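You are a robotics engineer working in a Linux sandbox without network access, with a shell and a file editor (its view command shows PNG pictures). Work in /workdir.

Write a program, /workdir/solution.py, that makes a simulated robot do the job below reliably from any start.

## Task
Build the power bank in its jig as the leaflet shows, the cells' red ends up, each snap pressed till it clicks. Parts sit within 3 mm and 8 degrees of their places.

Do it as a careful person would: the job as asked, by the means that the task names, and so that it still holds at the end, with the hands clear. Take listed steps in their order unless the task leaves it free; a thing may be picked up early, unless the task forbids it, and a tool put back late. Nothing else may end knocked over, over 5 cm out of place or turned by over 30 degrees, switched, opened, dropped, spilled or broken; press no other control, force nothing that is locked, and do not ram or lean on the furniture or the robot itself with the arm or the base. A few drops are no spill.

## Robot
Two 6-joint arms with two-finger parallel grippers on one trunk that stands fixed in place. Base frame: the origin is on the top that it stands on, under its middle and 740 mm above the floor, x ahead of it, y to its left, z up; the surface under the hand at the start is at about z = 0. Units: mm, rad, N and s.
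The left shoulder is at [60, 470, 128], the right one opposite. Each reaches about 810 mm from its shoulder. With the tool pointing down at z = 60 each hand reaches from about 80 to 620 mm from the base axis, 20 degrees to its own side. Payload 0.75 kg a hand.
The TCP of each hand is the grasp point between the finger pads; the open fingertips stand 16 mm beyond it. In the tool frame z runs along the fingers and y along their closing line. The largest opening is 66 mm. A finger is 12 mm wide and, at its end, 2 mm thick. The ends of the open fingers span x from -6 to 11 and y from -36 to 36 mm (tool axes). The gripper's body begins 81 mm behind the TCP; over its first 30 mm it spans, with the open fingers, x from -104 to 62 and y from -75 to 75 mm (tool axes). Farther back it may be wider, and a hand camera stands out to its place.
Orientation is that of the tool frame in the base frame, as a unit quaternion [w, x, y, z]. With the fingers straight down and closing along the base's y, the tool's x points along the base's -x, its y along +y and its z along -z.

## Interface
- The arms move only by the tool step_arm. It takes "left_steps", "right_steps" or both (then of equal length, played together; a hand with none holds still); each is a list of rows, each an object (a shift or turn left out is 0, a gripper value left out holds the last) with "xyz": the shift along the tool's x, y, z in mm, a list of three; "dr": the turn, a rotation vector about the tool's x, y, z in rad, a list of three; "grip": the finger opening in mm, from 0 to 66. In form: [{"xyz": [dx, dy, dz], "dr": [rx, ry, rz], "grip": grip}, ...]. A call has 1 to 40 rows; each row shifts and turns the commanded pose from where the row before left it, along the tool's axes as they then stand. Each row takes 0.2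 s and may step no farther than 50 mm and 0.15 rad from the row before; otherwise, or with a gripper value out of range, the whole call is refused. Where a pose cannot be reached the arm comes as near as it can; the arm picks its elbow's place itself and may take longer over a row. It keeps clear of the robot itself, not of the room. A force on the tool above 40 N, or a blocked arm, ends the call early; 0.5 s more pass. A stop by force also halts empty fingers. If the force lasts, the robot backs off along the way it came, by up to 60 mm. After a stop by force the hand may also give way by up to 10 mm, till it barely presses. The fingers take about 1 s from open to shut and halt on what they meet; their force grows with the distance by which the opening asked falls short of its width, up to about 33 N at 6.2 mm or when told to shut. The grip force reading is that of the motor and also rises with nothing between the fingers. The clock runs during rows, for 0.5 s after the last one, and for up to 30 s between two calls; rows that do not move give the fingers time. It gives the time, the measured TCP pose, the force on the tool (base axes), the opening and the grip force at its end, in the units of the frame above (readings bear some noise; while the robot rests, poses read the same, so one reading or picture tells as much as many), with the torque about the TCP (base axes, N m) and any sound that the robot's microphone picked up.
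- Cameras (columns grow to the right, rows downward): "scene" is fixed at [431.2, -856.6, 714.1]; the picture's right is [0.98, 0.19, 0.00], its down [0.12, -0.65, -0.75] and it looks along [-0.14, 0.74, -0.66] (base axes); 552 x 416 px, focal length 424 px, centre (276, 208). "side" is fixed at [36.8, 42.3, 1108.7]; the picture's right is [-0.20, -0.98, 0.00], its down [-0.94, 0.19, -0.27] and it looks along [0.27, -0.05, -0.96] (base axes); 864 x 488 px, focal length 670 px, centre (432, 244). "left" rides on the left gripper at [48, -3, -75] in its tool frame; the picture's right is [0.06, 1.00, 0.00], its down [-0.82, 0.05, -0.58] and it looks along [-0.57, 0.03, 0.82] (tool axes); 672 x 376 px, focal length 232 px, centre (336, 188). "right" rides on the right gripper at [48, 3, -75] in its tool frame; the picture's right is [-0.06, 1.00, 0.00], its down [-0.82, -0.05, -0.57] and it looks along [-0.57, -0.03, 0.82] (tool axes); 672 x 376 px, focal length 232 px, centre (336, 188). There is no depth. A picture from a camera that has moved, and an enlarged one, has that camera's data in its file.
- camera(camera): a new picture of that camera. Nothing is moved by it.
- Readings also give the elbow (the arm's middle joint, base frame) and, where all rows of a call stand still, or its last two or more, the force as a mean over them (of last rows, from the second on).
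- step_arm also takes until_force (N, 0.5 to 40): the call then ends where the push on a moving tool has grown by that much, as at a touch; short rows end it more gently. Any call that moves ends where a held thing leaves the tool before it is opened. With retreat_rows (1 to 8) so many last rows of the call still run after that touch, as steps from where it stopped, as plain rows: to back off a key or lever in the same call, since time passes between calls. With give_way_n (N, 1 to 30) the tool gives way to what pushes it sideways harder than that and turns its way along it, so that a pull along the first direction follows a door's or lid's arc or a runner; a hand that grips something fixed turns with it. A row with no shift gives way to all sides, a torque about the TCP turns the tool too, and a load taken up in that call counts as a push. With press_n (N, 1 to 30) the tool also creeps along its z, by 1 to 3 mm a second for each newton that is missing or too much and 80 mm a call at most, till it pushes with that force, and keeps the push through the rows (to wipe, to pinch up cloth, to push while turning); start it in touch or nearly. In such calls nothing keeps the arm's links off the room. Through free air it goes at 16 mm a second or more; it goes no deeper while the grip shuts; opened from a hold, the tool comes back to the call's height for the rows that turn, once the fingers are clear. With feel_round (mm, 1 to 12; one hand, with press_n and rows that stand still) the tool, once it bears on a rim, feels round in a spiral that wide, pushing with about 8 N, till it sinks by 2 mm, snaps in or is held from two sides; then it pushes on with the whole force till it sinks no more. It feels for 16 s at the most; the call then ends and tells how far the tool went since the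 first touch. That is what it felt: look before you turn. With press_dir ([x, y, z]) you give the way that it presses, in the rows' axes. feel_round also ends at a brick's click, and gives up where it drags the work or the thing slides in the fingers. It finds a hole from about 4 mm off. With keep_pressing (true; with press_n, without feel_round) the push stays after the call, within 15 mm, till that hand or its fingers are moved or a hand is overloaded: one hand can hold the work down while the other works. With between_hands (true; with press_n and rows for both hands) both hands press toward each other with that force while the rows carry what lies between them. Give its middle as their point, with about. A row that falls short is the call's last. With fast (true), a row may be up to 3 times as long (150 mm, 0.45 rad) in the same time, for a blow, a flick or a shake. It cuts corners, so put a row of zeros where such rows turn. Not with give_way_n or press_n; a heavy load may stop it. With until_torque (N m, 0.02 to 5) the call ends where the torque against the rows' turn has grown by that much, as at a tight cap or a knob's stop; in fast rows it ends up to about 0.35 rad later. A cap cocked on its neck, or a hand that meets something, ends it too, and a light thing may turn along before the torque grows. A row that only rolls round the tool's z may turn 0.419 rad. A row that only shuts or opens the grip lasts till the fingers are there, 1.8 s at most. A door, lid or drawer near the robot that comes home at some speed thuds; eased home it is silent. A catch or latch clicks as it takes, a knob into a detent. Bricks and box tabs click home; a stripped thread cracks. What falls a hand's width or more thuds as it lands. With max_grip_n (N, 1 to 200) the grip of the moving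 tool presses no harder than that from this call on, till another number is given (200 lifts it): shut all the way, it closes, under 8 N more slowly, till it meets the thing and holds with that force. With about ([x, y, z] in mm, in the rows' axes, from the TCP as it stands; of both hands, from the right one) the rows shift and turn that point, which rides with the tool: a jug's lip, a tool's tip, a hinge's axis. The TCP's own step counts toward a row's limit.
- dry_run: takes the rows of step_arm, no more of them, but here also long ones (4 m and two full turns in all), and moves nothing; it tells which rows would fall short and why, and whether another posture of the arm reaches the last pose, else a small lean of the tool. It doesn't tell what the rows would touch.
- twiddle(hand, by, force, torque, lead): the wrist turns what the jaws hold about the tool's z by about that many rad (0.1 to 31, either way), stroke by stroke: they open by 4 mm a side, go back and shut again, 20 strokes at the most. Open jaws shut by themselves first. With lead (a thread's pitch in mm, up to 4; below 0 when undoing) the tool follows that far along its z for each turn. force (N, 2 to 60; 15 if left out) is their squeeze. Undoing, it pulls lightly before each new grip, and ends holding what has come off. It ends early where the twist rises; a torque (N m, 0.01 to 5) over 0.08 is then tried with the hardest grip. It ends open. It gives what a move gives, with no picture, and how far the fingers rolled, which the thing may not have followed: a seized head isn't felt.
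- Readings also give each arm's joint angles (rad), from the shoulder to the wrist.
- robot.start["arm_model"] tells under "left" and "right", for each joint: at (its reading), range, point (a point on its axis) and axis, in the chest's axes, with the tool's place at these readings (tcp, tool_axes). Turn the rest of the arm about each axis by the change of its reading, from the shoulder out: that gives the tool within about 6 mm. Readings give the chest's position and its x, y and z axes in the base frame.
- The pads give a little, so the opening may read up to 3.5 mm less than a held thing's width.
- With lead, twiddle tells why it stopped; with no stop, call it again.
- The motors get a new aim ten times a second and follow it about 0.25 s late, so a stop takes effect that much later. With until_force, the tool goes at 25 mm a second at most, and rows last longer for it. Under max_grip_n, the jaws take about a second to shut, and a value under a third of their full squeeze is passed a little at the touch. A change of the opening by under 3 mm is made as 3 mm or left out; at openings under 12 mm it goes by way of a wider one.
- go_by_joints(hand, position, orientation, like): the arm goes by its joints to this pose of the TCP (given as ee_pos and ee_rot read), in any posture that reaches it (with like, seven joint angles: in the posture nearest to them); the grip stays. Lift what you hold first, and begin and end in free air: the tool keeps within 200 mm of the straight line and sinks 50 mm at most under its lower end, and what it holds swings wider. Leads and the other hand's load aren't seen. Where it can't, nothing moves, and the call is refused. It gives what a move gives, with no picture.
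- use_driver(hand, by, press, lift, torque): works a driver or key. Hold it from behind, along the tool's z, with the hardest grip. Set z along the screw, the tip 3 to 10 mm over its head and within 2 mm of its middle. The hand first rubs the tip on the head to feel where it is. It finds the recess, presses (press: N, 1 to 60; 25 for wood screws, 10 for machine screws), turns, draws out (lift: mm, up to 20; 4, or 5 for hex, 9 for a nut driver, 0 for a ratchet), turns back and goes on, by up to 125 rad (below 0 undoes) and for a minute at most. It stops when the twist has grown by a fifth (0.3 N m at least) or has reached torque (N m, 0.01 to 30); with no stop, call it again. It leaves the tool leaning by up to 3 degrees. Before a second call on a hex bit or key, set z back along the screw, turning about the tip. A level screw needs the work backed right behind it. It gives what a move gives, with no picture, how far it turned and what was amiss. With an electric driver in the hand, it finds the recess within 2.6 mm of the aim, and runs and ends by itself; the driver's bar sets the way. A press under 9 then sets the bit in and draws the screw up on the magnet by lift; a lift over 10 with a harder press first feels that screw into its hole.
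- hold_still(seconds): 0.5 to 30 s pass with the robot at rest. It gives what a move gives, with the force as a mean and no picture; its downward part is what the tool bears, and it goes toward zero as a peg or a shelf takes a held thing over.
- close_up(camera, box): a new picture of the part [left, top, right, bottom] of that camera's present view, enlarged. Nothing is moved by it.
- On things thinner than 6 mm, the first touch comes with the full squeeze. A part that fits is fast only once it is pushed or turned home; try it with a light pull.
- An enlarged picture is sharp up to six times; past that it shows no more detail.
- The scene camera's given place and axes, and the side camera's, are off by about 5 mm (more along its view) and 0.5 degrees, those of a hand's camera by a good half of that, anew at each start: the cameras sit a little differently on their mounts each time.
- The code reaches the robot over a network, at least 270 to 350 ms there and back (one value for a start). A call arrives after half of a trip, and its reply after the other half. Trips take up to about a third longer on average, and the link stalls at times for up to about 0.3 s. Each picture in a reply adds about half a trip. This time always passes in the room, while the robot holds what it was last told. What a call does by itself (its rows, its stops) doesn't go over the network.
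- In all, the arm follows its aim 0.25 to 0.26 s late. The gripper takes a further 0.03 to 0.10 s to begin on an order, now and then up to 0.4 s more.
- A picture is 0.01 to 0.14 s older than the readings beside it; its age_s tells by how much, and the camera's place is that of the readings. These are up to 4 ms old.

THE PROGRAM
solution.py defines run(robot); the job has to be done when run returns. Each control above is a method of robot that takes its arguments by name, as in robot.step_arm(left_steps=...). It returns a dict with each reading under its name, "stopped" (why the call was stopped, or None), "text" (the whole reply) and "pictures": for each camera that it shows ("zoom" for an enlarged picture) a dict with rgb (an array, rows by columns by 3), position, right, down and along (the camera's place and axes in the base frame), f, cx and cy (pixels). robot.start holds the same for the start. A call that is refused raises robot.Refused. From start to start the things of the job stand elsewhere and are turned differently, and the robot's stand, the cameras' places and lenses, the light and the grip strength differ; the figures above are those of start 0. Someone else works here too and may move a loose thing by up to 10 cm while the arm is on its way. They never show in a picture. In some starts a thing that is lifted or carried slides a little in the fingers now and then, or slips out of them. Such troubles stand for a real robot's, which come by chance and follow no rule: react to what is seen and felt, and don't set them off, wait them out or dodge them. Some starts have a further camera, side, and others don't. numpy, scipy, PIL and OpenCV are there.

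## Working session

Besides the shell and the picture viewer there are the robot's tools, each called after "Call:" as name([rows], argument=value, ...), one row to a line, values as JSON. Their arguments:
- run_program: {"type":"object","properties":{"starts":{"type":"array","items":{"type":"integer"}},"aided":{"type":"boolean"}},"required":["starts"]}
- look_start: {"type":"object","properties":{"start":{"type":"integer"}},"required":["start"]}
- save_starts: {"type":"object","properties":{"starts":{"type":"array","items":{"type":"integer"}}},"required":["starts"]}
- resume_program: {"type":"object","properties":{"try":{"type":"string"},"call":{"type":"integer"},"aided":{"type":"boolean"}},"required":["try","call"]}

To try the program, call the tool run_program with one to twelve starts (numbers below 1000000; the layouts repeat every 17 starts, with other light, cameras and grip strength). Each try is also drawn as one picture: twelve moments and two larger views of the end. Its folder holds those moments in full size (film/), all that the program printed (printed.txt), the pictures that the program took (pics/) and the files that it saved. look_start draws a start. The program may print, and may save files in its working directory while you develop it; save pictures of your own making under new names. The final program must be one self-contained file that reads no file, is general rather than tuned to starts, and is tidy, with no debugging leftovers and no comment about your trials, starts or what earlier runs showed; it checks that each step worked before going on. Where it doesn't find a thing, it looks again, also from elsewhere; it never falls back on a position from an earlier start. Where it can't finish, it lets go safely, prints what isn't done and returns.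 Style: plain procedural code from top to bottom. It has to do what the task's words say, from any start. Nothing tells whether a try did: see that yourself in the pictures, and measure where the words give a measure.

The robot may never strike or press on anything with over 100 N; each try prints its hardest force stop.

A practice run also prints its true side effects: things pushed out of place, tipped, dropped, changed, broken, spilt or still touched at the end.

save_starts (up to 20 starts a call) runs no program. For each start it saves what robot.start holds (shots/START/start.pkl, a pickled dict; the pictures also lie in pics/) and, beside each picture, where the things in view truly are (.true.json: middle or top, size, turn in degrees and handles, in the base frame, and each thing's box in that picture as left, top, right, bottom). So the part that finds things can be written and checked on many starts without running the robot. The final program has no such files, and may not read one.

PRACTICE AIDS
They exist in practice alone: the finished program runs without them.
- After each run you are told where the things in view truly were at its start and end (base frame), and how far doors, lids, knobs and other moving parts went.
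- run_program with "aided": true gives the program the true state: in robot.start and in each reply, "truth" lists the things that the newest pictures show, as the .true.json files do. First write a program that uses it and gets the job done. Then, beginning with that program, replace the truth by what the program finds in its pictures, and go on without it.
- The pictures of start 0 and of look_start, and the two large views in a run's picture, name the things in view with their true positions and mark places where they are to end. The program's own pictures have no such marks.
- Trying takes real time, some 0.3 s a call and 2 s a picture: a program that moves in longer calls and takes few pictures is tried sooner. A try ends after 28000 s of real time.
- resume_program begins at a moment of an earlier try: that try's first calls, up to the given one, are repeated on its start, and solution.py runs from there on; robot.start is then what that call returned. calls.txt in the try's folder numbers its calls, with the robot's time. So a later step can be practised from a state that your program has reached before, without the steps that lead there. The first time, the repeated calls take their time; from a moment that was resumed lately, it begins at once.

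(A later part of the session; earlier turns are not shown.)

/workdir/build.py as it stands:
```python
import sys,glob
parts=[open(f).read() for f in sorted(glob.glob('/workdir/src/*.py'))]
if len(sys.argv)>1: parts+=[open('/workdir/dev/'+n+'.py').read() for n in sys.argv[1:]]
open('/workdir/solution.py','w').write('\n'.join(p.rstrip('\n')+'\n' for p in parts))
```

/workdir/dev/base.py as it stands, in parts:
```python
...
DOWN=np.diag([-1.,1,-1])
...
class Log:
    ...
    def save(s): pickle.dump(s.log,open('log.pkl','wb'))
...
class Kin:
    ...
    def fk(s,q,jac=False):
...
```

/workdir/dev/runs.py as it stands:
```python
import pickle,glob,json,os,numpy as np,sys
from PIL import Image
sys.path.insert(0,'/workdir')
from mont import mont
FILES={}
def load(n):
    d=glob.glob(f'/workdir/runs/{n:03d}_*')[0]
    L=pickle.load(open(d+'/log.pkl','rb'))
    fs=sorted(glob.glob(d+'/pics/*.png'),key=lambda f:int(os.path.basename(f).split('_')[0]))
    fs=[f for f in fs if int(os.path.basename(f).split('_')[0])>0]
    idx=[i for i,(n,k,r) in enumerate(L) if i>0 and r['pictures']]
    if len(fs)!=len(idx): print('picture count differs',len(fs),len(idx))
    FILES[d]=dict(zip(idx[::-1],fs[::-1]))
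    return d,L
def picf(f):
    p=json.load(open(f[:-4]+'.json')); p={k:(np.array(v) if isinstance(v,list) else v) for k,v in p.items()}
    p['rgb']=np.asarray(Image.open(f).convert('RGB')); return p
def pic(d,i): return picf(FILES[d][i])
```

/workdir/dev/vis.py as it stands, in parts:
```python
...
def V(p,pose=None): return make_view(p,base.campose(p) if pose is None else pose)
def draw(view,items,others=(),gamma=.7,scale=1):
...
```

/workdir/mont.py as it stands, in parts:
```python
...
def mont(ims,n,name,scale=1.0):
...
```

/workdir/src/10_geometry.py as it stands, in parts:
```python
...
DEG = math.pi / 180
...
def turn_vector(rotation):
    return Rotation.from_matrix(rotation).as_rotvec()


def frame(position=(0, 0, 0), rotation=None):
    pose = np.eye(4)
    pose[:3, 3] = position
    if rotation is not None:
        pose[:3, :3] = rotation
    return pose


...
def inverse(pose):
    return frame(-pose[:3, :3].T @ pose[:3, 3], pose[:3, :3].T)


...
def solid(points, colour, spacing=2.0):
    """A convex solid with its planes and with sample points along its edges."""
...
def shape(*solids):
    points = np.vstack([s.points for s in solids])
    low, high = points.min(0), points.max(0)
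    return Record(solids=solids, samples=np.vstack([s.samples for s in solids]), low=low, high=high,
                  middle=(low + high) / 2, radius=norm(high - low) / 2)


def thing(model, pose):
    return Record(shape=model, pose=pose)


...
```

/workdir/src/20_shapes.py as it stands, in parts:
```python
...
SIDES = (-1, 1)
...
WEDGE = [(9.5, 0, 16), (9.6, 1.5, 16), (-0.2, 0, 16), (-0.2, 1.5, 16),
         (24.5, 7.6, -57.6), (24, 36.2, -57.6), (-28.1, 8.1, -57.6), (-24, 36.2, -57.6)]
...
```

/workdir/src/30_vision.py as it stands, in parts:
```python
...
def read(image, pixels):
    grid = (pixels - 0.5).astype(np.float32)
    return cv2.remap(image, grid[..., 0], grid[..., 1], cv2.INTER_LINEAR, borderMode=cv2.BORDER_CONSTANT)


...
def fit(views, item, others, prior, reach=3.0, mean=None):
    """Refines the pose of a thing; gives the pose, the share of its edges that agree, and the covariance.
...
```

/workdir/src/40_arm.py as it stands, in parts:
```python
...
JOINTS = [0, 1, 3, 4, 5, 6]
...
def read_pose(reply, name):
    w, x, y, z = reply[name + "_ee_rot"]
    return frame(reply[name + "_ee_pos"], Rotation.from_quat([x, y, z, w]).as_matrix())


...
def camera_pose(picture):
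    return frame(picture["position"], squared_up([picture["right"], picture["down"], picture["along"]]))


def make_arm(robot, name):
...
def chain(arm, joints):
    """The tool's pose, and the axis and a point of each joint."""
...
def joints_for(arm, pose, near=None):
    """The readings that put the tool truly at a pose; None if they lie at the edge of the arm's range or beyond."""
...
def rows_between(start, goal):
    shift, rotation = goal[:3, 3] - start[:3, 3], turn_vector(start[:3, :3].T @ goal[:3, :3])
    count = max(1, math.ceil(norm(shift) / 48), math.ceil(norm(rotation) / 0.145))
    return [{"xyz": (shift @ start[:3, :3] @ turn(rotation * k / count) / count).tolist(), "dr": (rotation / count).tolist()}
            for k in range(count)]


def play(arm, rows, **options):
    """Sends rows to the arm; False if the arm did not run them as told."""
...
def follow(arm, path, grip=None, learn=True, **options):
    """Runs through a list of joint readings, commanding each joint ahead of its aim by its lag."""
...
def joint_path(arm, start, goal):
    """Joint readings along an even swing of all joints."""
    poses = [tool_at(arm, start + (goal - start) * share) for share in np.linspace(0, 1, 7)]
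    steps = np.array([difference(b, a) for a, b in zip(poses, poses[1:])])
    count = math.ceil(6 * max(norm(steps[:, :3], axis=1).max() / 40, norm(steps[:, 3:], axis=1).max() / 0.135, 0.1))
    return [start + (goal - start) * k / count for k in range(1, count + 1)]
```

```bash
cd /workdir; cat > dev/t4.py <<'E'
exec(open('/workdir/dev/vis.py').read())
np.set_printoptions(precision=1)
for run in ('007_start3','007_start6'):
    rec=pickle.load(open(f'runs/{run}/rec.pkl','rb')); st=pickle.load(open(f'runs/{run}/log.pkl','rb'))[0][2]; K=base.Kin(st,'right')
    if run=='007_start3':
      for h,tag,ok,q0,qg,q,qc,side,e in rec[:26]:
        print('%-6s'%tag,ok,'want',(qg-q0)*1e3 if tag not in('travel','park') else side,'lag',(qc-q)*1e3,'e',e[:3],e[3:]*1e3)
    for tag in ('travel','down','fine','down2','up'): print(tag,np.sqrt((np.array([r[-1] for r in rec if r[1]==tag])**2).mean(0))*[1,1,1,1e3,1e3,1e3])
    for j in range(6):
        for s in (1,-1):
            a=np.array([((r[6]-r[5])[j]*1e3,K.fk(r[5],True)[1][2,j]) for r in rec if r[0]=='right' and (r[5]-r[3])[j]*s>4e-3])
            if len(a)>3:
                A=np.c_[np.ones(len(a)),a[:,1]/100]; c=np.linalg.lstsq(A,a[:,0],rcond=None)[0]
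                print(j,s,len(a),'mean %.1f sd %.2f'%(a[:,0].mean(),a[:,0].std()),'fit',c if j in(1,2,4) else '','res %.2f'%(a[:,0]-A@c).std(),'lever',a[:,1].min().round(),a[:,1].max().round())
E
python3 dev/t4.py
```

```text
park   True want [-1. -1.  1.  1.  1. -1.] lag [-11.2 -23.4   6.7   2.3   1.8  -8.4] e [-2.2 -1.1 -0.6] [-0.  2. -4.]
park   True want [-1. -1.  1.  1. -1. -1.] lag [  6.6 -19.3  -4.1  -2.8   1.4   8.1] e [-1.2 -1.3 -2.9] [6. 0. 4.]
travel True want [ 1.  1. -1. -1. -1.  1.] lag [  3.8  -2.2 -18.3  -9.2  -3.7   5.1] e [ -1.   -0.6 -12.4] [-21.7  13.1   1.1]
down   True want [  0.8 -14.2  34.5  -8.3 -43.   13.4] lag [  2.2 -33.7   3.6  -6.2  -6.9   0.4] e [-0.7 -1.7 -9.9] [-24.3   4.9  -3.5]
fine   True want [ -1.3 -12.3 -11.7   3.   -1.9  -4.7] lag [ -4.2 -44.2  -9.9   0.3  -6.3  -5.2] e [-0.4  2.6 -2.7] [-0.3  3.1  0. ]
fine   True want [  0.2 -11.9  10.7  -2.9   0.1   0.4] lag [ -0.6 -44.8   0.5  -9.4  -2.9   3.5] e [ 1.1 -0.5 -1.4] [-0.3  3.1  0. ]
down2  True want [  3.6   4.1  39.6  -5.8 -42.5  15.2] lag [ 0.9 -4.2  0.5 -2.9 -6.1 -1.4] e [ 0.7  0.3 -8.9] [-17.8  -0.7  -2.6]
up     True want [ -1.3 -24.9 -89.6  11.1  93.4 -29.3] lag [ -2.3 -43.6 -21.    4.1   6.4  -3.3] e [ 1.1 -2.1 -2.8] [-8.  -1.7  0.8]
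travel True want [-1. -1.  1.  1. -1.  1.] lag [  5.5 -32.    3.4  -2.5  -1.3  17.2] e [1.5 0.2 4.5] [18.  -1.   5.3]
down   True want [  7.8  22.9  41.5  -8.7 -44.3  23. ] lag [ 4.5  1.5  2.9 -4.6 -1.3  7.3] e [ 0.8 -0.3 -4.3] [ -9.6   6.1 -13.8]
fine   True want [  4.3 -12.8  -0.2  -1.7   0.   -9.2] lag [  2.2 -34.4   2.6   0.2  -3.6  -1.1] e [ 0.1 -0.4 -0.7] [-6.8 -2.2  5.3]
fine   True want [ 0.1  1.  -4.2  4.9 -1.4  4.5] lag [ -0.4  -2.2 -14.3   5.2  -2.6   2.3] e [0.1 1.9 0.8] [ 2.  -2.1 -2.3]
down2  True want [ -2.6  10.   43.1  -1.5 -50.4   4.5] lag [-1.6  5.9 -4.2 -5.7  4.3  2.2] e [-0.4 -0.7 -0.6] [ 4.2 -0.4  0.2]
up     True want [  0.6 -20.5 -82.1   3.7 105.1 -18.8] lag [  2.8 -22.7 -23.7  -0.7  11.9   1.8] e [-0.6 -2.   0.9] [ 9.1  2.6 -1.9]
travel True want [ 1.  1. -1.  1.  1.  1.] lag [  3.8  -4.2 -17.1   3.7   2.8  10.1] e [ 0.4 -0.6 -3.7] [-11.9   3.9   6.9]
down   True want [  1.5 -35.8 104.8  -1.8 -81.7   6.4] lag [  2.5 -52.6   4.6   1.2  -5.4   4.1] e [  0.8   0.5 -16. ] [-31.7   1.2  -5.9]
fine   True want [  0.3 -16.3 -23.    6.8   8.3  -4.2] lag [  1.9 -42.8 -23.2   0.1   6.4   0.3] e [-1.2 -0.3  3.6] [8.  1.6 2.6]
fine   True want [ -1.5  15.8 -17.   -3.6   8.6   0.6] lag [ -3.8  -4.2 -13.2   0.2   1.5  -0.3] e [ 0.2  0.8 -2.6] [-6.2 -4.1 -3.3]
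down2  True want [ -2.2 -27.5  92.6   5.7 -69.9  -5.8] lag [ -4.2 -53.7   7.5   4.2 -12.9  -2.8] e [ 0.4 -0.9 -5.3] [-16.1  -0.1  -1.7]
up     True want [  -0.5   37.  -187.6    4.5  135.     1.3] lag [ -2.9  -0.8 -22.9   2.3   8.2   0.7] e [ 0.5  0.4 -6.6] [-9.1  4.4 -4.4]
travel True want [-1. -1.  1.  1. -1. -1.] lag [ -1.8 -37.7   1.3   1.   -1.5  -4.7] e [ 0.2 -0.1  3.8] [ 16.8 -12.8  -4. ]
down   True want [  1.2  24.9  32.4  -1.4 -36.   -5. ] lag [ 3.  -1.2  0.6 -1.  -0.5 -0.1] e [ 1.2 -0.7 -2.9] [-7.4  1.4  4.3]
fine   True want [ 2.3 -8.7  1.5  4.9  0.3  5.7] lag [  4.1 -40.    0.8   4.6   0.3   5.2] e [ 1.  -0.5 -0.9] [-2.5 -1.3  4. ]
fine   True want [ 2.8 -4.5  3.2  3.9 -0.1  6.1] lag [  3.7 -39.7   5.2   1.2  -3.8   2.3] e [-0.4  0.8  1.4] [ 2.2  1.9 -2.9]
down2  True want [ -0.4  11.5  40.2  -3.3 -50.9  -6.1] lag [ 3.4  1.7 -2.4 -3.  -1.   2. ] e [-1.7 -1.3 -3.4] [-7.9  9.5  2. ]
up     True want [ -0.3 -24.4 -81.9  -2.   93.8   8.4] lag [  1.1 -34.2 -18.9  -0.6   7.7   2.6] e [0.1 0.7 3. ] [ 5.6 -7.5  3.1]
travel [ 1.1  0.9  4.3 11.   7.   4.8]
down [ 0.9  0.9  6.2 13.2  4.1  5.7]
fine [0.6 0.8 2.3 4.8 3.8 2.9]
down2 [1.  0.8 3.6 8.3 3.9 1.7]
up [0.8 0.9 2.7 5.3 4.  3.5]
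0 1 14 mean 3.1 sd 2.28 fit  res 2.28 lever 0.0 0.0
0 -1 11 mean -2.1 sd 4.43 fit  res 4.43 lever 0.0 0.0
1 1 27 mean -0.3 sd 2.89 fit [6.2 1.7] res 2.42 lever -555.0 -242.0
1 -1 30 mean -36.1 sd 9.28 fit [-2.5  8.7] res 4.05 lever -553.0 -201.0
2 1 41 mean -0.0 sd 4.32 fit [-0.9 -0.3] res 4.32 lever -326.0 -246.0
2 -1 26 mean -16.9 sd 4.76 fit [-5.   4.1] res 4.66 lever -326.0 -250.0
3 1 22 mean 1.2 sd 2.04 fit  res 1.95 lever -50.0 32.0
3 -1 18 mean -1.7 sd 2.67 fit  res 1.86 lever -50.0 31.0
4 1 25 mean 5.3 sd 3.73 fit [ 5.4 -0.3] res 3.73 lever -24.0 47.0
4 -1 37 mean -1.6 sd 4.00 fit [-2.1  4.8] res 3.83 lever -23.0 48.0
5 1 28 mean 2.7 sd 4.18 fit  res 4.03 lever -0.0 0.0
5 -1 22 mean -0.9 sd 2.82 fit  res 2.81 lever -0.0 0.0
travel [ 1.2  1.   5.2 11.7  7.6  3.9]
down [ 0.7  0.9  5.  11.7  5.4  5.5]
fine [1.5 0.9 2.7 5.7 3.9 3.7]
down2 [0.4 0.8 4.1 8.6 4.1 2.7]
up [0.8 0.9 1.7 4.9 3.8 3.9]
0 1 14 mean 3.1 sd 1.72 fit  res 1.72 lever 0.0 0.0
0 -1 14 mean -1.6 sd 3.93 fit  res 3.93 lever 0.0 0.0
1 1 31 mean -2.8 sd 3.83 fit [6.  2.2] res 3.24 lever -553.0 -243.0
1 -1 33 mean -35.3 sd 10.21 fit [2.6 9.8] res 3.54 lever -554.0 -202.0
2 1 41 mean 3.1 sd 4.05 fit [-3.1 -2.2] res 4.02 lever -326.0 -245.0
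2 -1 26 mean -13.7 sd 5.74 fit [-10.2   1.2] res 5.73 lever -328.0 -249.0
3 1 23 mean 1.2 sd 2.05 fit  res 2.04 lever -49.0 31.0
3 -1 13 mean -1.4 sd 2.63 fit  res 2.07 lever -49.0 31.0
4 1 27 mean 1.3 sd 3.67 fit [1.  3.1] res 3.60 lever -26.0 49.0
4 -1 38 mean -4.6 sd 2.99 fit [-4.8  2. ] res 2.95 lever -27.0 49.0
5 1 29 mean 3.0 sd 3.50 fit  res 3.43 lever -0.0 0.0
5 -1 20 mean -2.0 sd 3.98 fit  res 3.95 lever -0.0 0.0
```

```bash
cd /workdir; cat > dev/e2.py <<'E'
import sys,pickle,time; sys.path.insert(0,'/workdir/dev')
import base
def run(robot):
    robot=base.Log(robot); rec=[]
    try: main(robot,rec)
    finally: robot.save(); pickle.dump(rec,open('rec.pkl','wb'))
def main(robot,rec):
    A={h:make_arm(robot,h) for h in('left','right')}
    for h,s in(('left',1),('right',-1)):
        a=A[h]; follow(a,joint_path(a,a.joints,joints_for(a,frame((250,400*s,300),DOWN))))
    a=A['right']; follow(a,joint_path(a,a.joints,joints_for(a,frame((280,-40,150),DOWN))))
    c0=a.last_command.copy()
    def cmd(cs,tag,rest=1):
        rows=[]
        for c in cs:
            g=chain(a,c)[0]; rows+=rows_between(a.command,g); a.command=g
        play(a,rows+[{}]*rest); rec.append((tag,cs[-1]-c0,a.joints-c0,np.array(a.reply['right_joint angles'])[JOINTS]-c0,a.reply['right_force']))
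    amp=np.array([10,36,22,10,14,10])*1e-3; mid=np.array([0,0,0,0,0,0])
    for s in list(np.arange(0,1.01,.125))+list(np.arange(.875,-1.01,-.125))+list(np.arange(-.875,1.01,.125)): cmd([c0+amp*s],'stair')
    for n in (1,2,4,8):
        for s in (-1,1): cmd([c0+amp*s*(2*(k+1)/n-1) for k in range(n)],'ramp%d'%n)
    for i in range(3): cmd([c0+amp],'rest',5)
    for k in range(4):
        cmd([c0+amp*(-1)**i*(1-i/12)*(-1)**k for i in range(13)],'degauss')
E
python3 build.py e2
```

```text
(no output)
```

Call:
run_program(starts=[3], aided=true)

```text
start 3: the program ran to its end; ended at 101 s after 61 calls; force stops 0; side effects: none; picture: runs/008_start3/film.png
truly, at the start (base frame, mm): round cell middle [74.0, -43.0, 33.0], turned -25.0 degrees; round cell middle [285.0, 246.0, 33.0], turned -76.0 degrees; round cell middle [343.0, 215.0, 33.0], turned 156.0 degrees; round cell middle [410.0, 284.0, 33.0], turned -147.0 degrees; round cell middle [342.0, 145.0, 33.0], turned -58.0 degrees; round cell middle [75.0, 280.0, 33.0], turned -18.0 degrees; round cell middle [86.0, 150.0, 33.0], turned 118.0 degrees; round cell middle [107.0, -123.0, 33.0], turned 145.0 degrees; lower cell spacer middle [325.0, -37.0, 13.0], turned 104.0 degrees; upper cell spacer middle [300.0, 371.0, 11.0], turned 117.0 degrees; contact plate middle [266.0, -216.0, 14.0], turned -90.0 degrees; charging circuit middle [125.0, -200.0, 8.0], turned 29.0 degrees; charge display middle [192.0, -184.0, 18.0], turned -90.0 degrees; torch emitter middle [192.0, -234.0, 18.0], turned -90.0 degrees; blue sleeve middle [413.0, -410.0, 28.0], turned 31.0 degrees; top cap middle [361.0, -160.0, 8.0], turned -101.0 degrees
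truly, at the end (base frame, mm): round cell middle [74.0, -43.0, 33.0], turned -25.0 degrees; round cell middle [285.0, 246.0, 33.0], turned -76.0 degrees; round cell middle [343.0, 215.0, 33.0], turned 156.0 degrees; round cell middle [410.0, 284.0, 33.0], turned -147.0 degrees; round cell middle [342.0, 145.0, 33.0], turned -58.0 degrees; round cell middle [75.0, 280.0, 33.0], turned -18.0 degrees; round cell middle [86.0, 150.0, 33.0], turned 118.0 degrees; round cell middle [107.0, -123.0, 33.0], turned 145.0 degrees; lower cell spacer middle [325.0, -37.0, 13.0], turned 104.0 degrees; upper cell spacer middle [300.0, 371.0, 11.0], turned 117.0 degrees; contact plate middle [266.0, -216.0, 14.0], turned -90.0 degrees; charging circuit middle [125.0, -200.0, 8.0], turned 29.0 degrees; charge display middle [192.0, -184.0, 18.0], turned -90.0 degrees; torch emitter middle [192.0, -234.0, 18.0], turned -90.0 degrees; blue sleeve middle [413.0, -410.0, 28.0], turned 31.0 degrees; top cap middle [361.0, -160.0, 8.0], turned -101.0 degrees
```

```bash
cd /workdir; cat > dev/t4.py <<'E'
exec(open('/workdir/dev/vis.py').read())
rec=pickle.load(open(f'runs/008_start3/rec.pkl','rb'))
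f=lambda v:' '.join('%5.1f'%x for x in v*1e3)
for tag,c,q,qr,F in rec: print('%-7s'%tag,'c%5.1f'%(c[0]*1e3),'| q',f(q),'| lag',f(c-q))
E
python3 dev/t4.py
```

```text
stair   c  0.0 | q   0.8   1.6  20.2   0.2  -1.7   4.1 | lag  -0.8  -1.6 -20.2  -0.2   1.7  -4.1
stair   c  1.2 | q   2.3   5.1  19.8  -0.6  -3.1   5.6 | lag  -1.0  -0.6 -17.0   1.9   4.8  -4.4
stair   c  2.5 | q   2.1   8.5  19.6   2.0  -2.8   5.2 | lag   0.4   0.5 -14.1   0.5   6.3  -2.7
stair   c  3.7 | q   2.6  17.3  19.7   2.9   0.0   5.6 | lag   1.2  -3.8 -11.5   0.8   5.2  -1.8
stair   c  5.0 | q   3.4  23.3  19.1   2.9   3.5   4.4 | lag   1.6  -5.3  -8.1   2.1   3.5   0.6
stair   c  6.3 | q   5.5  26.9  19.1   4.8   5.3   6.3 | lag   0.7  -4.4  -5.4   1.4   3.4  -0.1
stair   c  7.5 | q   5.8  32.9  19.2   3.9   5.5   6.7 | lag   1.7  -5.9  -2.7   3.6   5.0   0.8
stair   c  8.8 | q   6.7  36.3  19.2  10.3   7.5   6.9 | lag   2.1  -4.8   0.0  -1.5   4.8   1.8
stair   c 10.0 | q   9.3  40.3  23.5  10.5   8.1   9.5 | lag   0.7  -4.3  -1.5  -0.5   5.9   0.5
stair   c  8.8 | q   9.3  41.6  24.2  10.5  10.5   9.5 | lag  -0.6 -10.1  -5.0  -1.8   1.7  -0.8
stair   c  7.5 | q   9.3  41.7  24.5  10.5  10.2   9.5 | lag  -1.8 -14.7  -8.0  -3.0   0.3  -2.0
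stair   c  6.3 | q   9.0  41.3  24.0   8.7  10.2   9.4 | lag  -2.8 -18.8 -10.2  -2.4  -1.5  -3.2
stair   c  5.0 | q   4.8  41.4  23.1   7.4   8.4   5.3 | lag   0.2 -23.4 -12.1  -2.4  -1.4  -0.3
stair   c  3.7 | q   3.9  41.5  18.3   4.7   9.5   4.7 | lag  -0.1 -28.0 -10.1  -0.9  -4.2  -1.0
stair   c  2.5 | q   3.6  39.4  20.4   3.7   2.3   2.6 | lag  -1.1 -30.4 -14.9  -1.2   1.2  -0.1
stair   c  1.2 | q   3.9  39.3  18.9   1.9   3.1   3.0 | lag  -2.7 -34.8 -16.1  -0.7  -1.3  -1.8
stair   c  0.0 | q   3.4  40.0  11.4   0.1   4.4   2.7 | lag  -3.4 -40.0 -11.4  -0.1  -4.4  -2.7
stair   c -1.2 | q   1.1  37.5   6.7   0.9   0.8   0.3 | lag  -2.3 -42.0  -9.5  -2.2  -2.6  -1.6
stair   c -2.5 | q   1.0  39.4   1.2  -3.6   4.4   0.6 | lag  -3.5 -48.4  -6.7   1.1  -7.9  -3.1
stair   c -3.7 | q   0.2  32.3   3.2  -4.5  -2.1  -2.1 | lag  -3.9 -45.8 -11.4   0.7  -3.2  -1.7
stair   c -5.0 | q  -1.0  26.9  -2.2  -3.5  -6.4  -3.4 | lag  -4.0 -44.9  -8.8  -1.5  -0.6  -1.6
stair   c -6.3 | q  -3.5  27.0  -6.9  -4.4  -4.6  -5.9 | lag  -2.7 -49.5  -6.8  -1.8  -4.1  -0.4
stair   c -7.5 | q  -4.5  16.4  -6.4  -7.0 -11.6  -6.6 | lag  -3.0 -43.4 -10.1  -0.5   1.1  -0.9
stair   c -8.8 | q  -6.2  15.7 -11.1  -7.8  -8.8  -8.2 | lag  -2.6 -47.2  -8.1  -0.9  -3.5  -0.5
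stair   c-10.0 | q  -6.3  15.1 -17.8 -11.3  -7.8  -8.2 | lag  -3.7 -51.1  -4.2   1.3  -6.2  -1.8
stair   c -8.8 | q  -7.7  11.1 -16.7  -6.7 -13.9  -7.9 | lag  -1.0 -42.6  -2.6  -2.0   1.6  -0.8
stair   c -7.5 | q  -7.6  10.5 -16.7  -6.7 -13.3  -7.9 | lag   0.1 -37.5   0.2  -0.8   2.8   0.4
stair   c -6.3 | q  -7.0  10.8 -11.6  -4.1 -10.6  -7.4 | lag   0.8 -33.3  -2.2  -2.1   1.8   1.2
stair   c -5.0 | q  -7.2   9.3  -8.7  -1.4 -12.7  -7.8 | lag   2.2 -27.3  -2.3  -3.6   5.7   2.8
stair   c -3.7 | q  -5.4   9.6  -5.3  -5.1  -9.4  -5.7 | lag   1.6 -23.1  -2.9   1.4   4.2   1.9
stair   c -2.5 | q  -1.5   7.8  -1.2  -4.2  -8.9  -1.9 | lag  -1.0 -16.8  -4.3   1.7   5.4  -0.6
stair   c -1.2 | q  -0.4   8.6  -0.9  -3.4  -2.9  -0.9 | lag  -0.8 -13.1  -1.9   2.1   1.2  -0.4
stair   c  0.0 | q  -0.6   9.2   1.9  -0.7  -2.7  -1.3 | lag   0.6  -9.2  -1.9   0.7   2.7   1.3
stair   c  1.2 | q   0.9  12.3   3.0   0.2   0.3   0.2 | lag   0.3  -7.8  -0.2   1.1   1.4   1.1
stair   c  2.5 | q   2.0  14.0   4.6   0.2   1.5   1.2 | lag   0.5  -5.0   0.9   2.3   2.0   1.3
stair   c  3.7 | q   1.6  19.2   7.6   7.3   1.3   0.2 | lag   2.1  -5.7   0.6  -3.6   3.9   3.5
stair   c  5.0 | q   4.3  21.7  12.1   3.8   1.5   3.2 | lag   0.7  -3.7  -1.1   1.2   5.5   1.8
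stair   c  6.3 | q   5.0  25.1  23.7   5.6   0.7   3.7 | lag   1.3  -2.6  -9.9   0.6   8.0   2.5
stair   c  7.5 | q   6.7  30.0  22.0   5.7   6.5   5.4 | lag   0.8  -3.0  -5.5   1.8   4.0   2.1
stair   c  8.8 | q   9.0  33.1  25.8   5.8   4.1   5.7 | lag  -0.3  -1.6  -6.6   2.9   8.2   3.0
stair   c 10.0 | q   9.6  38.4  26.4  10.4   7.2   5.8 | lag   0.4  -2.4  -4.4  -0.4   6.8   4.2
ramp1   c-10.0 | q  -6.2   8.6  -9.2  -9.5  -9.0  -8.2 | lag  -3.8 -44.6 -12.8  -0.5  -5.0  -1.8
ramp1   c 10.0 | q   7.9  33.1  30.0  10.2   8.8   4.2 | lag   2.1   2.9  -8.0  -0.2   5.2   5.8
ramp2   c-10.0 | q  -8.8  10.6 -13.9  -5.0  -6.3 -11.2 | lag  -1.2 -46.6  -8.1  -5.0  -7.7   1.2
ramp2   c 10.0 | q   9.8  40.0  22.0   5.9  10.0   6.5 | lag   0.2  -4.0  -0.0   4.1   4.0   3.5
ramp4   c-10.0 | q  -7.1   6.3 -11.7 -10.3 -15.8  -9.0 | lag  -2.9 -42.3 -10.3   0.3   1.8  -1.0
ramp4   c 10.0 | q   5.8  40.9  15.9  11.8  11.6   1.9 | lag   4.2  -4.9   6.1  -1.8   2.4   8.1
ramp8   c-10.0 | q  -5.9  13.4 -14.4  -9.6  -4.2  -9.9 | lag  -4.1 -49.4  -7.6  -0.4  -9.8  -0.1
ramp8   c 10.0 | q   9.4  40.7  18.0   6.9  11.5  10.0 | lag   0.6  -4.7   4.0   3.1   2.5  -0.0
rest    c 10.0 | q   9.9  40.7  21.4   6.1   9.8  10.6 | lag   0.1  -4.7   0.6   3.9   4.2  -0.6
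rest    c 10.0 | q  10.7  43.2  18.9   6.1  14.3  11.4 | lag  -0.7  -7.2   3.1   3.9  -0.3  -1.4
rest    c 10.0 | q   9.9  44.0  20.3   7.9  13.0  10.4 | lag   0.1  -8.0   1.7   2.1   1.0  -0.4
degauss c  0.0 | q   0.2  27.3   6.1  -1.7  -0.9  -0.4 | lag  -0.2 -27.3  -6.1   1.7   0.9   0.4
degauss c  0.0 | q  -0.6  23.8   6.5   0.0   3.1  -1.3 | lag   0.6 -23.8  -6.5  -0.0  -3.1   1.3
degauss c  0.0 | q   0.2  28.3   5.7   0.0  -0.6  -2.5 | lag  -0.2 -28.3  -5.7  -0.0   0.6   2.5
degauss c  0.0 | q   0.5  29.1   8.6   0.9  -1.6  -2.3 | lag  -0.5 -29.1  -8.6  -0.9   1.6   2.3
```

```bash
cd /workdir; cat > dev/t4.py <<'E'
exec(open('/workdir/dev/vis.py').read())
rec=pickle.load(open(f'runs/008_start3/rec.pkl','rb')); L=pickle.load(open(f'runs/008_start3/log.pkl','rb'))
f=lambda v:' '.join('%5.1f'%x for x in v*1e3)
for (tag,c,q,qr,F),(n,k,r) in list(zip(rec,L[-len(rec):]))[7:]: print('%-7s'%tag,'c%5.1f'%(c[0]*1e3),'| qr',f(qr),'| d',f(q-qr),r['right_ee_pos'],r['right_elbow'],len(k['right_steps']))
E
python3 dev/t4.py
```

```text
stair   c  8.8 | qr   6.1  35.7  19.8  11.2   7.8   7.0 | d   0.6   0.6  -0.6  -1.0  -0.4  -0.1 [272.7, -40.9, 122.0] [147.9, -295.0, 362.9] 2
stair   c 10.0 | qr   9.1  39.7  23.8  11.2   8.8  11.0 | d   0.2   0.5  -0.3  -0.7  -0.7  -1.5 [271.0, -41.4, 118.9] [147.9, -293.9, 362.0] 2
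stair   c  8.8 | qr   9.1  40.7  24.8   9.2   8.8  11.0 | d   0.2   0.9  -0.6   1.3   1.7  -1.5 [270.7, -42.0, 118.1] [147.9, -293.9, 362.0] 2
stair   c  7.5 | qr   9.1  40.7  24.8   9.2   8.8  11.0 | d   0.2   0.9  -0.3   1.3   1.4  -1.5 [270.7, -42.0, 118.0] [148.1, -293.0, 362.1] 2
stair   c  6.3 | qr   9.1  40.7  23.8   9.2  10.8   9.0 | d  -0.0   0.6   0.2  -0.5  -0.6   0.4 [271.2, -42.1, 118.3] [148.1, -293.9, 362.0] 2
stair   c  5.0 | qr   4.1  40.7  23.8   9.2   7.8   6.0 | d   0.7   0.6  -0.7  -1.8   0.6  -0.7 [273.5, -42.6, 118.5] [148.1, -293.9, 362.0] 2
stair   c  3.7 | qr   4.1  40.7  19.8   4.2   7.8   6.0 | d  -0.2   0.7  -1.5   0.5   1.6  -1.3 [274.8, -42.2, 119.8] [148.1, -293.9, 362.0] 2
stair   c  2.5 | qr   4.1  40.7  18.8   2.2   3.8   6.0 | d  -0.4  -1.3   1.6   1.5  -1.5  -3.4 [275.5, -41.5, 120.1] [148.1, -293.9, 362.0] 2
stair   c  1.2 | qr   4.1  39.7  18.8   2.2   3.8   6.0 | d  -0.2  -0.4   0.0  -0.3  -0.8  -3.0 [275.8, -41.4, 120.6] [148.1, -293.9, 362.0] 2
stair   c  0.0 | qr   4.1  39.7  12.8   2.2   1.8   4.0 | d  -0.6   0.2  -1.4  -2.1   2.5  -1.3 [277.0, -40.3, 122.4] [149.0, -293.9, 362.0] 2
stair   c -1.2 | qr   0.1  39.7   4.8   2.2   1.8   0.0 | d   1.0  -2.2   1.9  -1.3  -1.0   0.3 [278.7, -39.1, 124.9] [149.2, -295.1, 362.0] 2
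stair   c -2.5 | qr   0.1  37.7   4.8  -2.8   1.8   0.0 | d   0.9   1.7  -3.6  -0.8   2.6   0.6 [279.8, -39.0, 125.6] [149.2, -295.1, 362.0] 2
stair   c -3.7 | qr   0.1  32.7   2.8  -4.8  -1.2  -1.0 | d   0.1  -0.4   0.3   0.3  -0.9  -1.1 [280.7, -38.5, 128.4] [148.0, -296.0, 364.1] 2
stair   c -5.0 | qr   0.1  26.7  -2.2  -4.8  -6.2  -1.0 | d  -1.1   0.1  -0.0   1.3  -0.3  -2.4 [282.0, -36.8, 132.6] [148.0, -296.8, 364.9] 2
stair   c -6.3 | qr  -2.9  26.7  -6.2  -4.8  -4.2  -5.0 | d  -0.6   0.3  -0.8   0.3  -0.5  -0.9 [283.6, -36.8, 133.9] [148.0, -298.0, 365.0] 2
stair   c -7.5 | qr  -4.9  16.7  -8.2  -6.8 -11.2  -7.0 | d   0.4  -0.3   1.8  -0.2  -0.4   0.4 [285.0, -36.2, 138.9] [148.2, -300.0, 366.9] 2
stair   c -8.8 | qr  -6.9  14.7  -9.2  -6.8 -10.2  -8.0 | d   0.8   0.9  -1.9  -1.0   1.4  -0.2 [286.1, -36.2, 140.7] [148.2, -300.0, 366.9] 2
stair   c-10.0 | qr  -6.9  14.7 -16.2  -9.8 -10.2  -8.0 | d   0.6   0.3  -1.7  -1.5   2.4  -0.2 [287.4, -35.4, 143.0] [148.0, -301.1, 367.0] 2
stair   c -8.8 | qr  -7.9  11.7 -16.2  -7.8 -13.2  -8.0 | d   0.2  -0.6  -0.5   1.1  -0.7   0.1 [287.6, -34.5, 144.6] [147.0, -301.0, 368.0] 2
stair   c -7.5 | qr  -7.9   9.7 -16.2  -6.8 -13.2  -8.0 | d   0.3   0.8  -0.5   0.1  -0.1   0.1 [287.5, -34.6, 144.9] [147.0, -301.0, 368.0] 2
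stair   c -6.3 | qr  -6.9   9.7  -9.2  -4.8 -13.2  -7.0 | d  -0.1   1.1  -2.4   0.6   2.6  -0.4 [286.0, -35.7, 143.2] [147.0, -301.9, 368.0] 2
stair   c -5.0 | qr  -6.9   9.7  -8.2  -2.8 -13.2  -7.0 | d  -0.3  -0.4  -0.6   1.3   0.4  -0.8 [285.5, -35.7, 143.1] [147.0, -301.9, 368.0] 2
stair   c -3.7 | qr  -6.9   7.7  -4.2  -2.8 -11.2  -7.0 | d   1.6   1.9  -1.1  -2.3   1.7   1.3 [284.7, -36.9, 141.9] [147.0, -301.9, 368.0] 2
stair   c -2.5 | qr  -0.9   7.7  -2.2  -4.8  -8.2  -1.0 | d  -0.6   0.0   0.9   0.6  -0.7  -0.9 [282.4, -36.9, 141.6] [146.0, -300.9, 368.0] 2
stair   c -1.2 | qr  -0.9   7.7  -1.2  -2.8  -3.2  -1.0 | d   0.5   0.9   0.3  -0.6   0.2   0.1 [281.2, -37.7, 141.1] [146.0, -300.9, 368.0] 2
stair   c  0.0 | qr  -0.9   9.7   2.8  -0.8  -3.2  -1.0 | d   0.3  -0.5  -1.0   0.1   0.5  -0.3 [280.5, -38.1, 140.0] [146.0, -300.9, 368.0] 2
stair   c  1.2 | qr   0.1  11.7   2.8   0.2   0.8   0.0 | d   0.9   0.5   0.1  -0.0  -0.5   0.2 [279.3, -38.4, 138.2] [145.8, -300.1, 366.9] 2
stair   c  2.5 | qr   2.1  12.7   5.8   0.2   0.8   0.0 | d  -0.1   1.2  -1.3  -0.0   0.6   1.2 [278.6, -38.7, 136.9] [145.8, -300.1, 366.9] 2
stair   c  3.7 | qr   2.1  18.7   9.8   5.2   0.8   0.0 | d  -0.5   0.5  -2.2   2.1   0.5   0.2 [277.2, -38.7, 133.5] [147.1, -299.0, 366.1] 2
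stair   c  5.0 | qr   4.1  23.7   9.8   4.2   3.8   2.0 | d   0.2  -2.1   2.3  -0.4  -2.4   1.2 [276.2, -39.4, 131.0] [147.1, -298.2, 365.1] 2
stair   c  6.3 | qr   6.1  25.7  23.8   4.2   0.8   4.0 | d  -1.1  -0.6  -0.1   1.4  -0.1  -0.3 [274.4, -41.4, 126.0] [147.0, -297.0, 365.2] 2
stair   c  7.5 | qr   7.1  28.7  23.8   4.2   3.8   6.0 | d  -0.4   1.3  -1.8   1.5   2.7  -0.6 [273.3, -41.7, 124.2] [147.0, -296.1, 364.0] 2
stair   c  8.8 | qr   9.1  33.7  23.8   4.2   5.8   7.0 | d  -0.1  -0.6   2.0   1.6  -1.8  -1.3 [272.1, -41.6, 121.6] [147.1, -295.0, 363.1] 2
stair   c 10.0 | qr   9.1  39.7  24.8  11.2   8.8   7.0 | d   0.5  -1.4   1.5  -0.9  -1.6  -1.2 [270.7, -41.8, 119.0] [147.0, -294.0, 362.0] 2
ramp1   c-10.0 | qr  -6.9   7.7  -8.2  -9.8 -10.2  -8.0 | d   0.7   0.8  -1.0   0.2   1.2  -0.2 [286.2, -36.8, 143.6] [147.0, -302.0, 367.9] 3
ramp1   c 10.0 | qr   7.1  33.7  28.8   9.2   8.8   4.0 | d   0.9  -0.6   1.2   1.0  -0.0   0.2 [270.9, -43.2, 120.5] [147.0, -295.0, 363.3] 3
ramp2   c-10.0 | qr  -9.9  11.7 -15.2  -4.8  -4.2 -12.0 | d   1.1  -1.1   1.3  -0.3  -2.1   0.8 [286.8, -36.5, 144.0] [148.0, -300.9, 367.9] 3
ramp2   c 10.0 | qr   9.1  40.7  18.8   7.2  10.8   7.0 | d   0.7  -0.8   3.2  -1.3  -0.9  -0.5 [271.6, -41.7, 119.5] [148.1, -292.9, 361.9] 3
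ramp4   c-10.0 | qr  -7.9   5.7 -11.2  -9.8 -17.2 -10.0 | d   0.8   0.5  -0.6  -0.5   1.4   1.0 [287.6, -35.4, 145.5] [146.9, -302.0, 368.9] 5
ramp4   c 10.0 | qr   6.1  39.7  18.8  12.2   8.8   2.0 | d  -0.3   1.2  -3.0  -0.4   2.8  -0.1 [272.8, -41.0, 120.8] [148.1, -294.1, 362.0] 5
ramp8   c-10.0 | qr  -6.9  11.7 -11.2  -9.8  -6.2  -8.0 | d   1.0   1.6  -3.2   0.2   2.0  -1.9 [286.2, -36.5, 142.8] [147.1, -301.0, 368.1] 9
ramp8   c 10.0 | qr   9.1  40.7  18.8   7.2  12.8  11.0 | d   0.3  -0.0  -0.8  -0.3  -1.4  -1.0 [271.9, -41.1, 120.3] [147.9, -293.0, 361.9] 9
rest    c 10.0 | qr   9.1  40.7  18.8   7.2  12.8  11.0 | d   0.9   0.0   2.5  -1.2  -3.0  -0.4 [271.6, -41.5, 119.3] [147.9, -293.0, 361.9] 6
rest    c 10.0 | qr   9.1  42.7  19.8   7.2  12.8  11.0 | d   1.7   0.5  -1.0  -1.1   1.5   0.4 [271.1, -41.6, 118.9] [147.9, -293.0, 361.9] 6
rest    c 10.0 | qr  11.1  42.7  21.8   7.2  12.8  11.0 | d  -1.1   1.3  -1.5   0.7   0.2  -0.6 [271.1, -41.7, 118.1] [147.9, -293.0, 361.9] 6
degauss c  0.0 | qr   0.1  26.7   5.8  -0.8  -1.2   0.0 | d   0.1   0.6   0.3  -1.0   0.3  -0.4 [279.8, -39.1, 130.0] [148.1, -297.1, 364.9] 15
degauss c  0.0 | qr  -0.9  23.7   7.8   0.2   1.8  -3.0 | d   0.4   0.1  -1.4  -0.2   1.3   1.7 [279.4, -39.9, 131.6] [146.9, -298.0, 365.1] 15
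degauss c  0.0 | qr   0.1  28.7   5.8  -0.8  -1.2  -3.0 | d   0.1  -0.4  -0.1   0.8   0.5   0.5 [279.5, -38.9, 129.6] [147.9, -297.1, 364.0] 15
degauss c  0.0 | qr   0.1  28.7   9.8   0.2  -3.2  -1.0 | d   0.4   0.3  -1.2   0.7   1.6  -1.3 [279.0, -39.2, 128.4] [147.9, -297.1, 364.0] 15
```

```bash
cd /workdir; cat > dev/t4.py <<'E'
exec(open('/workdir/dev/vis.py').read())
ims=[]; R={'left':[],'right':[]}
for s in range(17):
    st=pickle.load(open(f'shots/{s}/start.pkl','rb'))
    for h in R:
        p=st['pictures'][h]; P=read_pose(st,h); M=inverse(P)@camera_pose(p); v=V(p)
        W=np.array(WEDGE); PAIR=shape(*[solid((W+[0,st[h+'_opening']/2,0])*[1,side,1],(30,35,30),1.0) for side in SIDES]); PAIR.samples=PAIR.samples[PAIR.samples[:,2]>-12]
        f=fit([v],thing(PAIR,P),[],np.r_[3,3,3,[.1*DEG]*3],4.)
        e=inverse(P)@f.pose; R[h].append(np.r_[M[:3,3],turn_vector(M[:3,:3])/DEG])
        if h=='right': print(s,round(p['f']),st[h+'_opening'],M[:3,3],turn_vector(M[:3,:3])/DEG,'|',e[:3,3],turn_vector(e[:3,:3])/DEG,round(f.quality,2),round(f.support))
        if s<4: ims.append(draw(v,[thing(PAIR,f.pose)],scale=3)[380:900,500:1550])
    print(s,st['pictures']['scene']['position'],end=' ') if 0 else 0
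mont(ims,2,'view/a.png',.8)
print([np.round(pickle.load(open(f'shots/{s}/start.pkl','rb'))['pictures']['scene']['position']).tolist() for s in range(17)])
E
python3 dev/t4.py
```

```text
0 232 66.0 [ 48.1    4.2  -74.95] [-26.75 -28.65  90.16] | [0.6  1.36 4.03] [ 0.02  0.   -0.06] 0.76 57
1 232 65.9 [ 48.45   2.7  -75.33] [-26.89 -28.63  90.16] | [-5.72 -0.44  4.02] [ 0.02  0.01 -0.05] 0.96 76
2 232 65.9 [ 47.84   3.79 -75.25] [-26.82 -28.45  90.28] | [-0.07  1.39 -4.12] [-0.03  0.02  0.04] 0.89 82
3 232 66.0 [ 47.59   3.89 -75.27] [-26.74 -28.66  90.28] | [-1.44  1.72 -2.81] [ 0.04  0.01 -0.08] 0.89 79
4 232 66.0 [ 48.35   3.14 -75.36] [-26.81 -28.55  90.21] | [ 0.36  0.94 -0.64] [ 0.02  0.   -0.05] 0.95 83
5 232 66.0 [ 46.69   2.63 -75.26] [-26.79 -28.62  90.26] | [ 3.22 -2.53 -7.72] [-0.01  0.01  0.02] 0.59 56
6 232 65.9 [ 48.39   3.89 -75.05] [-26.87 -28.51  90.21] | [-0.01  2.12 -2.53] [-0.02  0.02  0.01] 0.76 68
7 232 65.9 [ 46.4    2.75 -75.43] [-26.79 -28.55  90.12] | [-0.9   1.63 -0.18] [ 0.03 -0.   -0.06] 0.88 76
8 232 66.0 [ 47.59   4.09 -75.44] [-26.75 -28.61  90.18] | [ 3.36  0.78 -0.67] [-0.07  0.01  0.11] 0.95 66
9 232 66.1 [ 48.9    2.99 -75.15] [-26.86 -28.54  90.11] | [ 3.62  1.78 -4.21] [ 0.03  0.03 -0.07] 0.99 92
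10 232 66.1 [ 48.54   2.74 -75.04] [-26.82 -28.6   90.12] | [ 0.46  1.31 -1.24] [ 0.04  0.01 -0.09] 0.99 87
11 232 65.9 [ 48.85   2.45 -75.22] [-26.92 -28.69  90.21] | [-0.5  -2.03  0.34] [ 0.03  0.03 -0.05] 0.93 80
12 232 66.0 [ 46.7    3.2  -75.34] [-26.79 -28.37  90.23] | [-2.54  2.38 -0.08] [ 0.07  0.   -0.15] 0.89 77
13 232 66.0 [ 47.04   4.19 -75.25] [-26.83 -28.58  90.25] | [-3.62  1.03 -0.67] [-0.02  0.02  0.02] 0.94 81
14 232 65.9 [ 47.7    3.99 -75.37] [-26.91 -28.45  90.11] | [ 0.9  -1.1  -1.88] [ 0.03  0.01 -0.06] 0.93 82
15 232 66.0 [ 46.55   2.89 -75.36] [-26.83 -28.53  90.28] | [-1.32  1.48  0.98] [-0.03 -0.    0.04] 0.86 74
16 232 66.0 [ 46.69   3.99 -75.28] [-26.86 -28.6   90.14] | [-0.29 -0.22 -6.13] [-0.01  0.01  0.02] 0.7 66
[[431.0, -857.0, 714.0], [-286.0, -554.0, 662.0], [633.0, -960.0, 1513.0], [-92.0, 0.0, 648.0], [618.0, -422.0, 861.0], [-151.0, 42.0, 1063.0], [-806.0, -1077.0, 1042.0], [-502.0, -696.0, 666.0], [339.0, -897.0, 744.0], [-302.0, 469.0, 876.0], [174.0, -1006.0, 816.0], [614.0, -514.0, 969.0], [-106.0, 428.0, 940.0], [499.0, -923.0, 1211.0], [-221.0, -444.0, 760.0], [650.0, -908.0, 952.0], [-229.0, -520.0, 716.0]]
```

View /workdir/view/a.png

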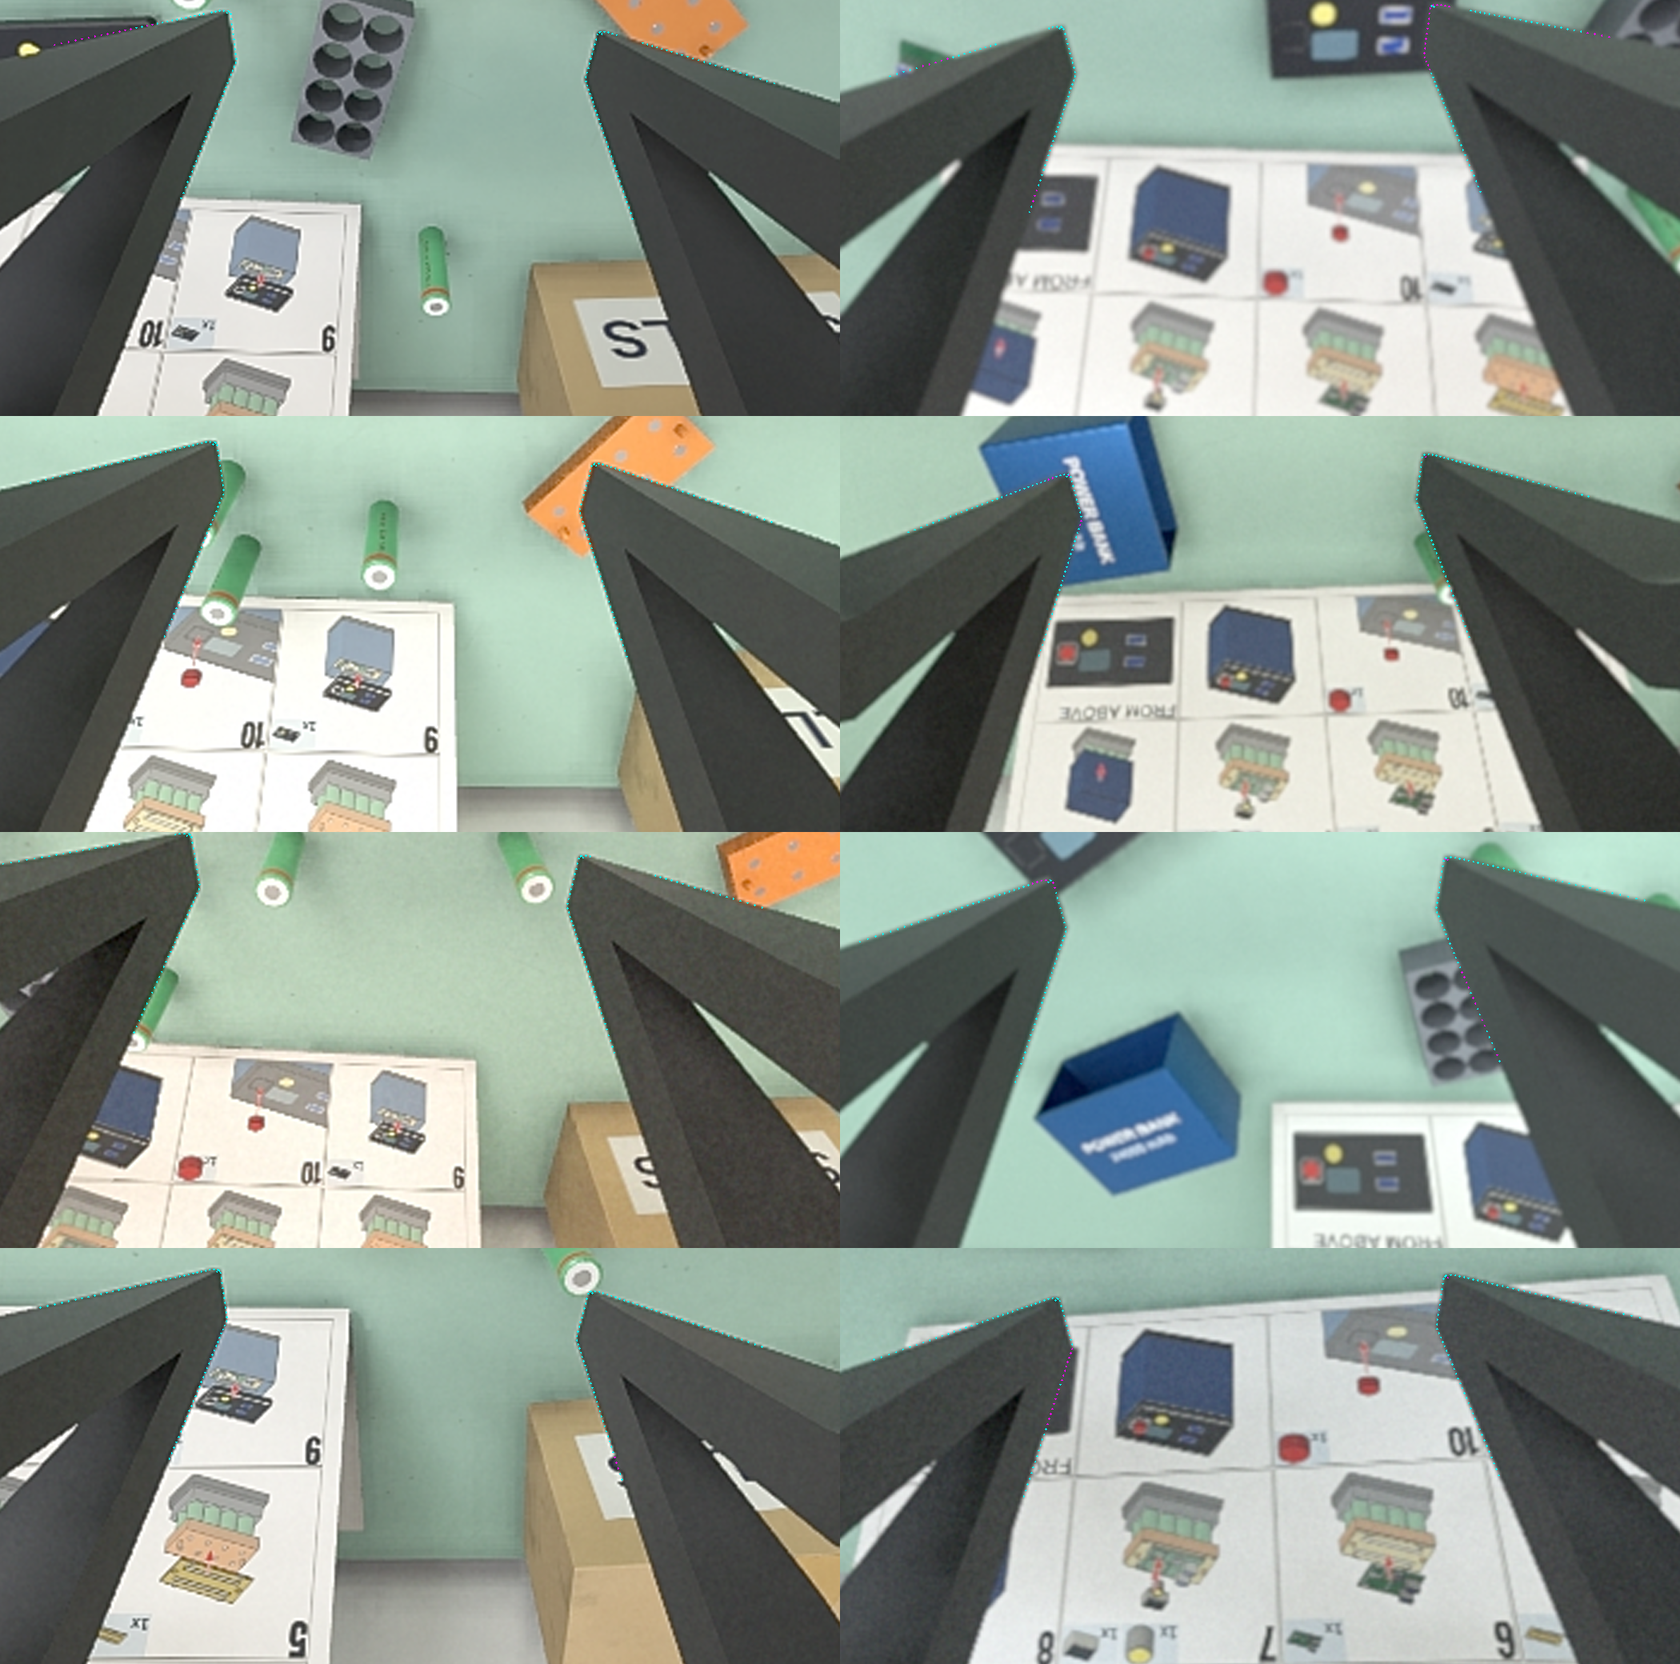

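```bash
cd /workdir; cat > dev/t4.py <<'E'
exec(open('/workdir/dev/vis.py').read())
ims=[]
for s,c in ((0,'scene'),(10,'scene'),(1,'scene'),(16,'scene')):
    st=pickle.load(open(f'shots/{s}/start.pkl','rb')); im=cv2.resize(st['pictures'][c]['rgb'],None,fx=1.7,fy=1.7,interpolation=cv2.INTER_CUBIC); ims.append(im)
mont(ims,2,'view/a.png',1)
E
python3 dev/t4.py
```

```text
(no output)
```

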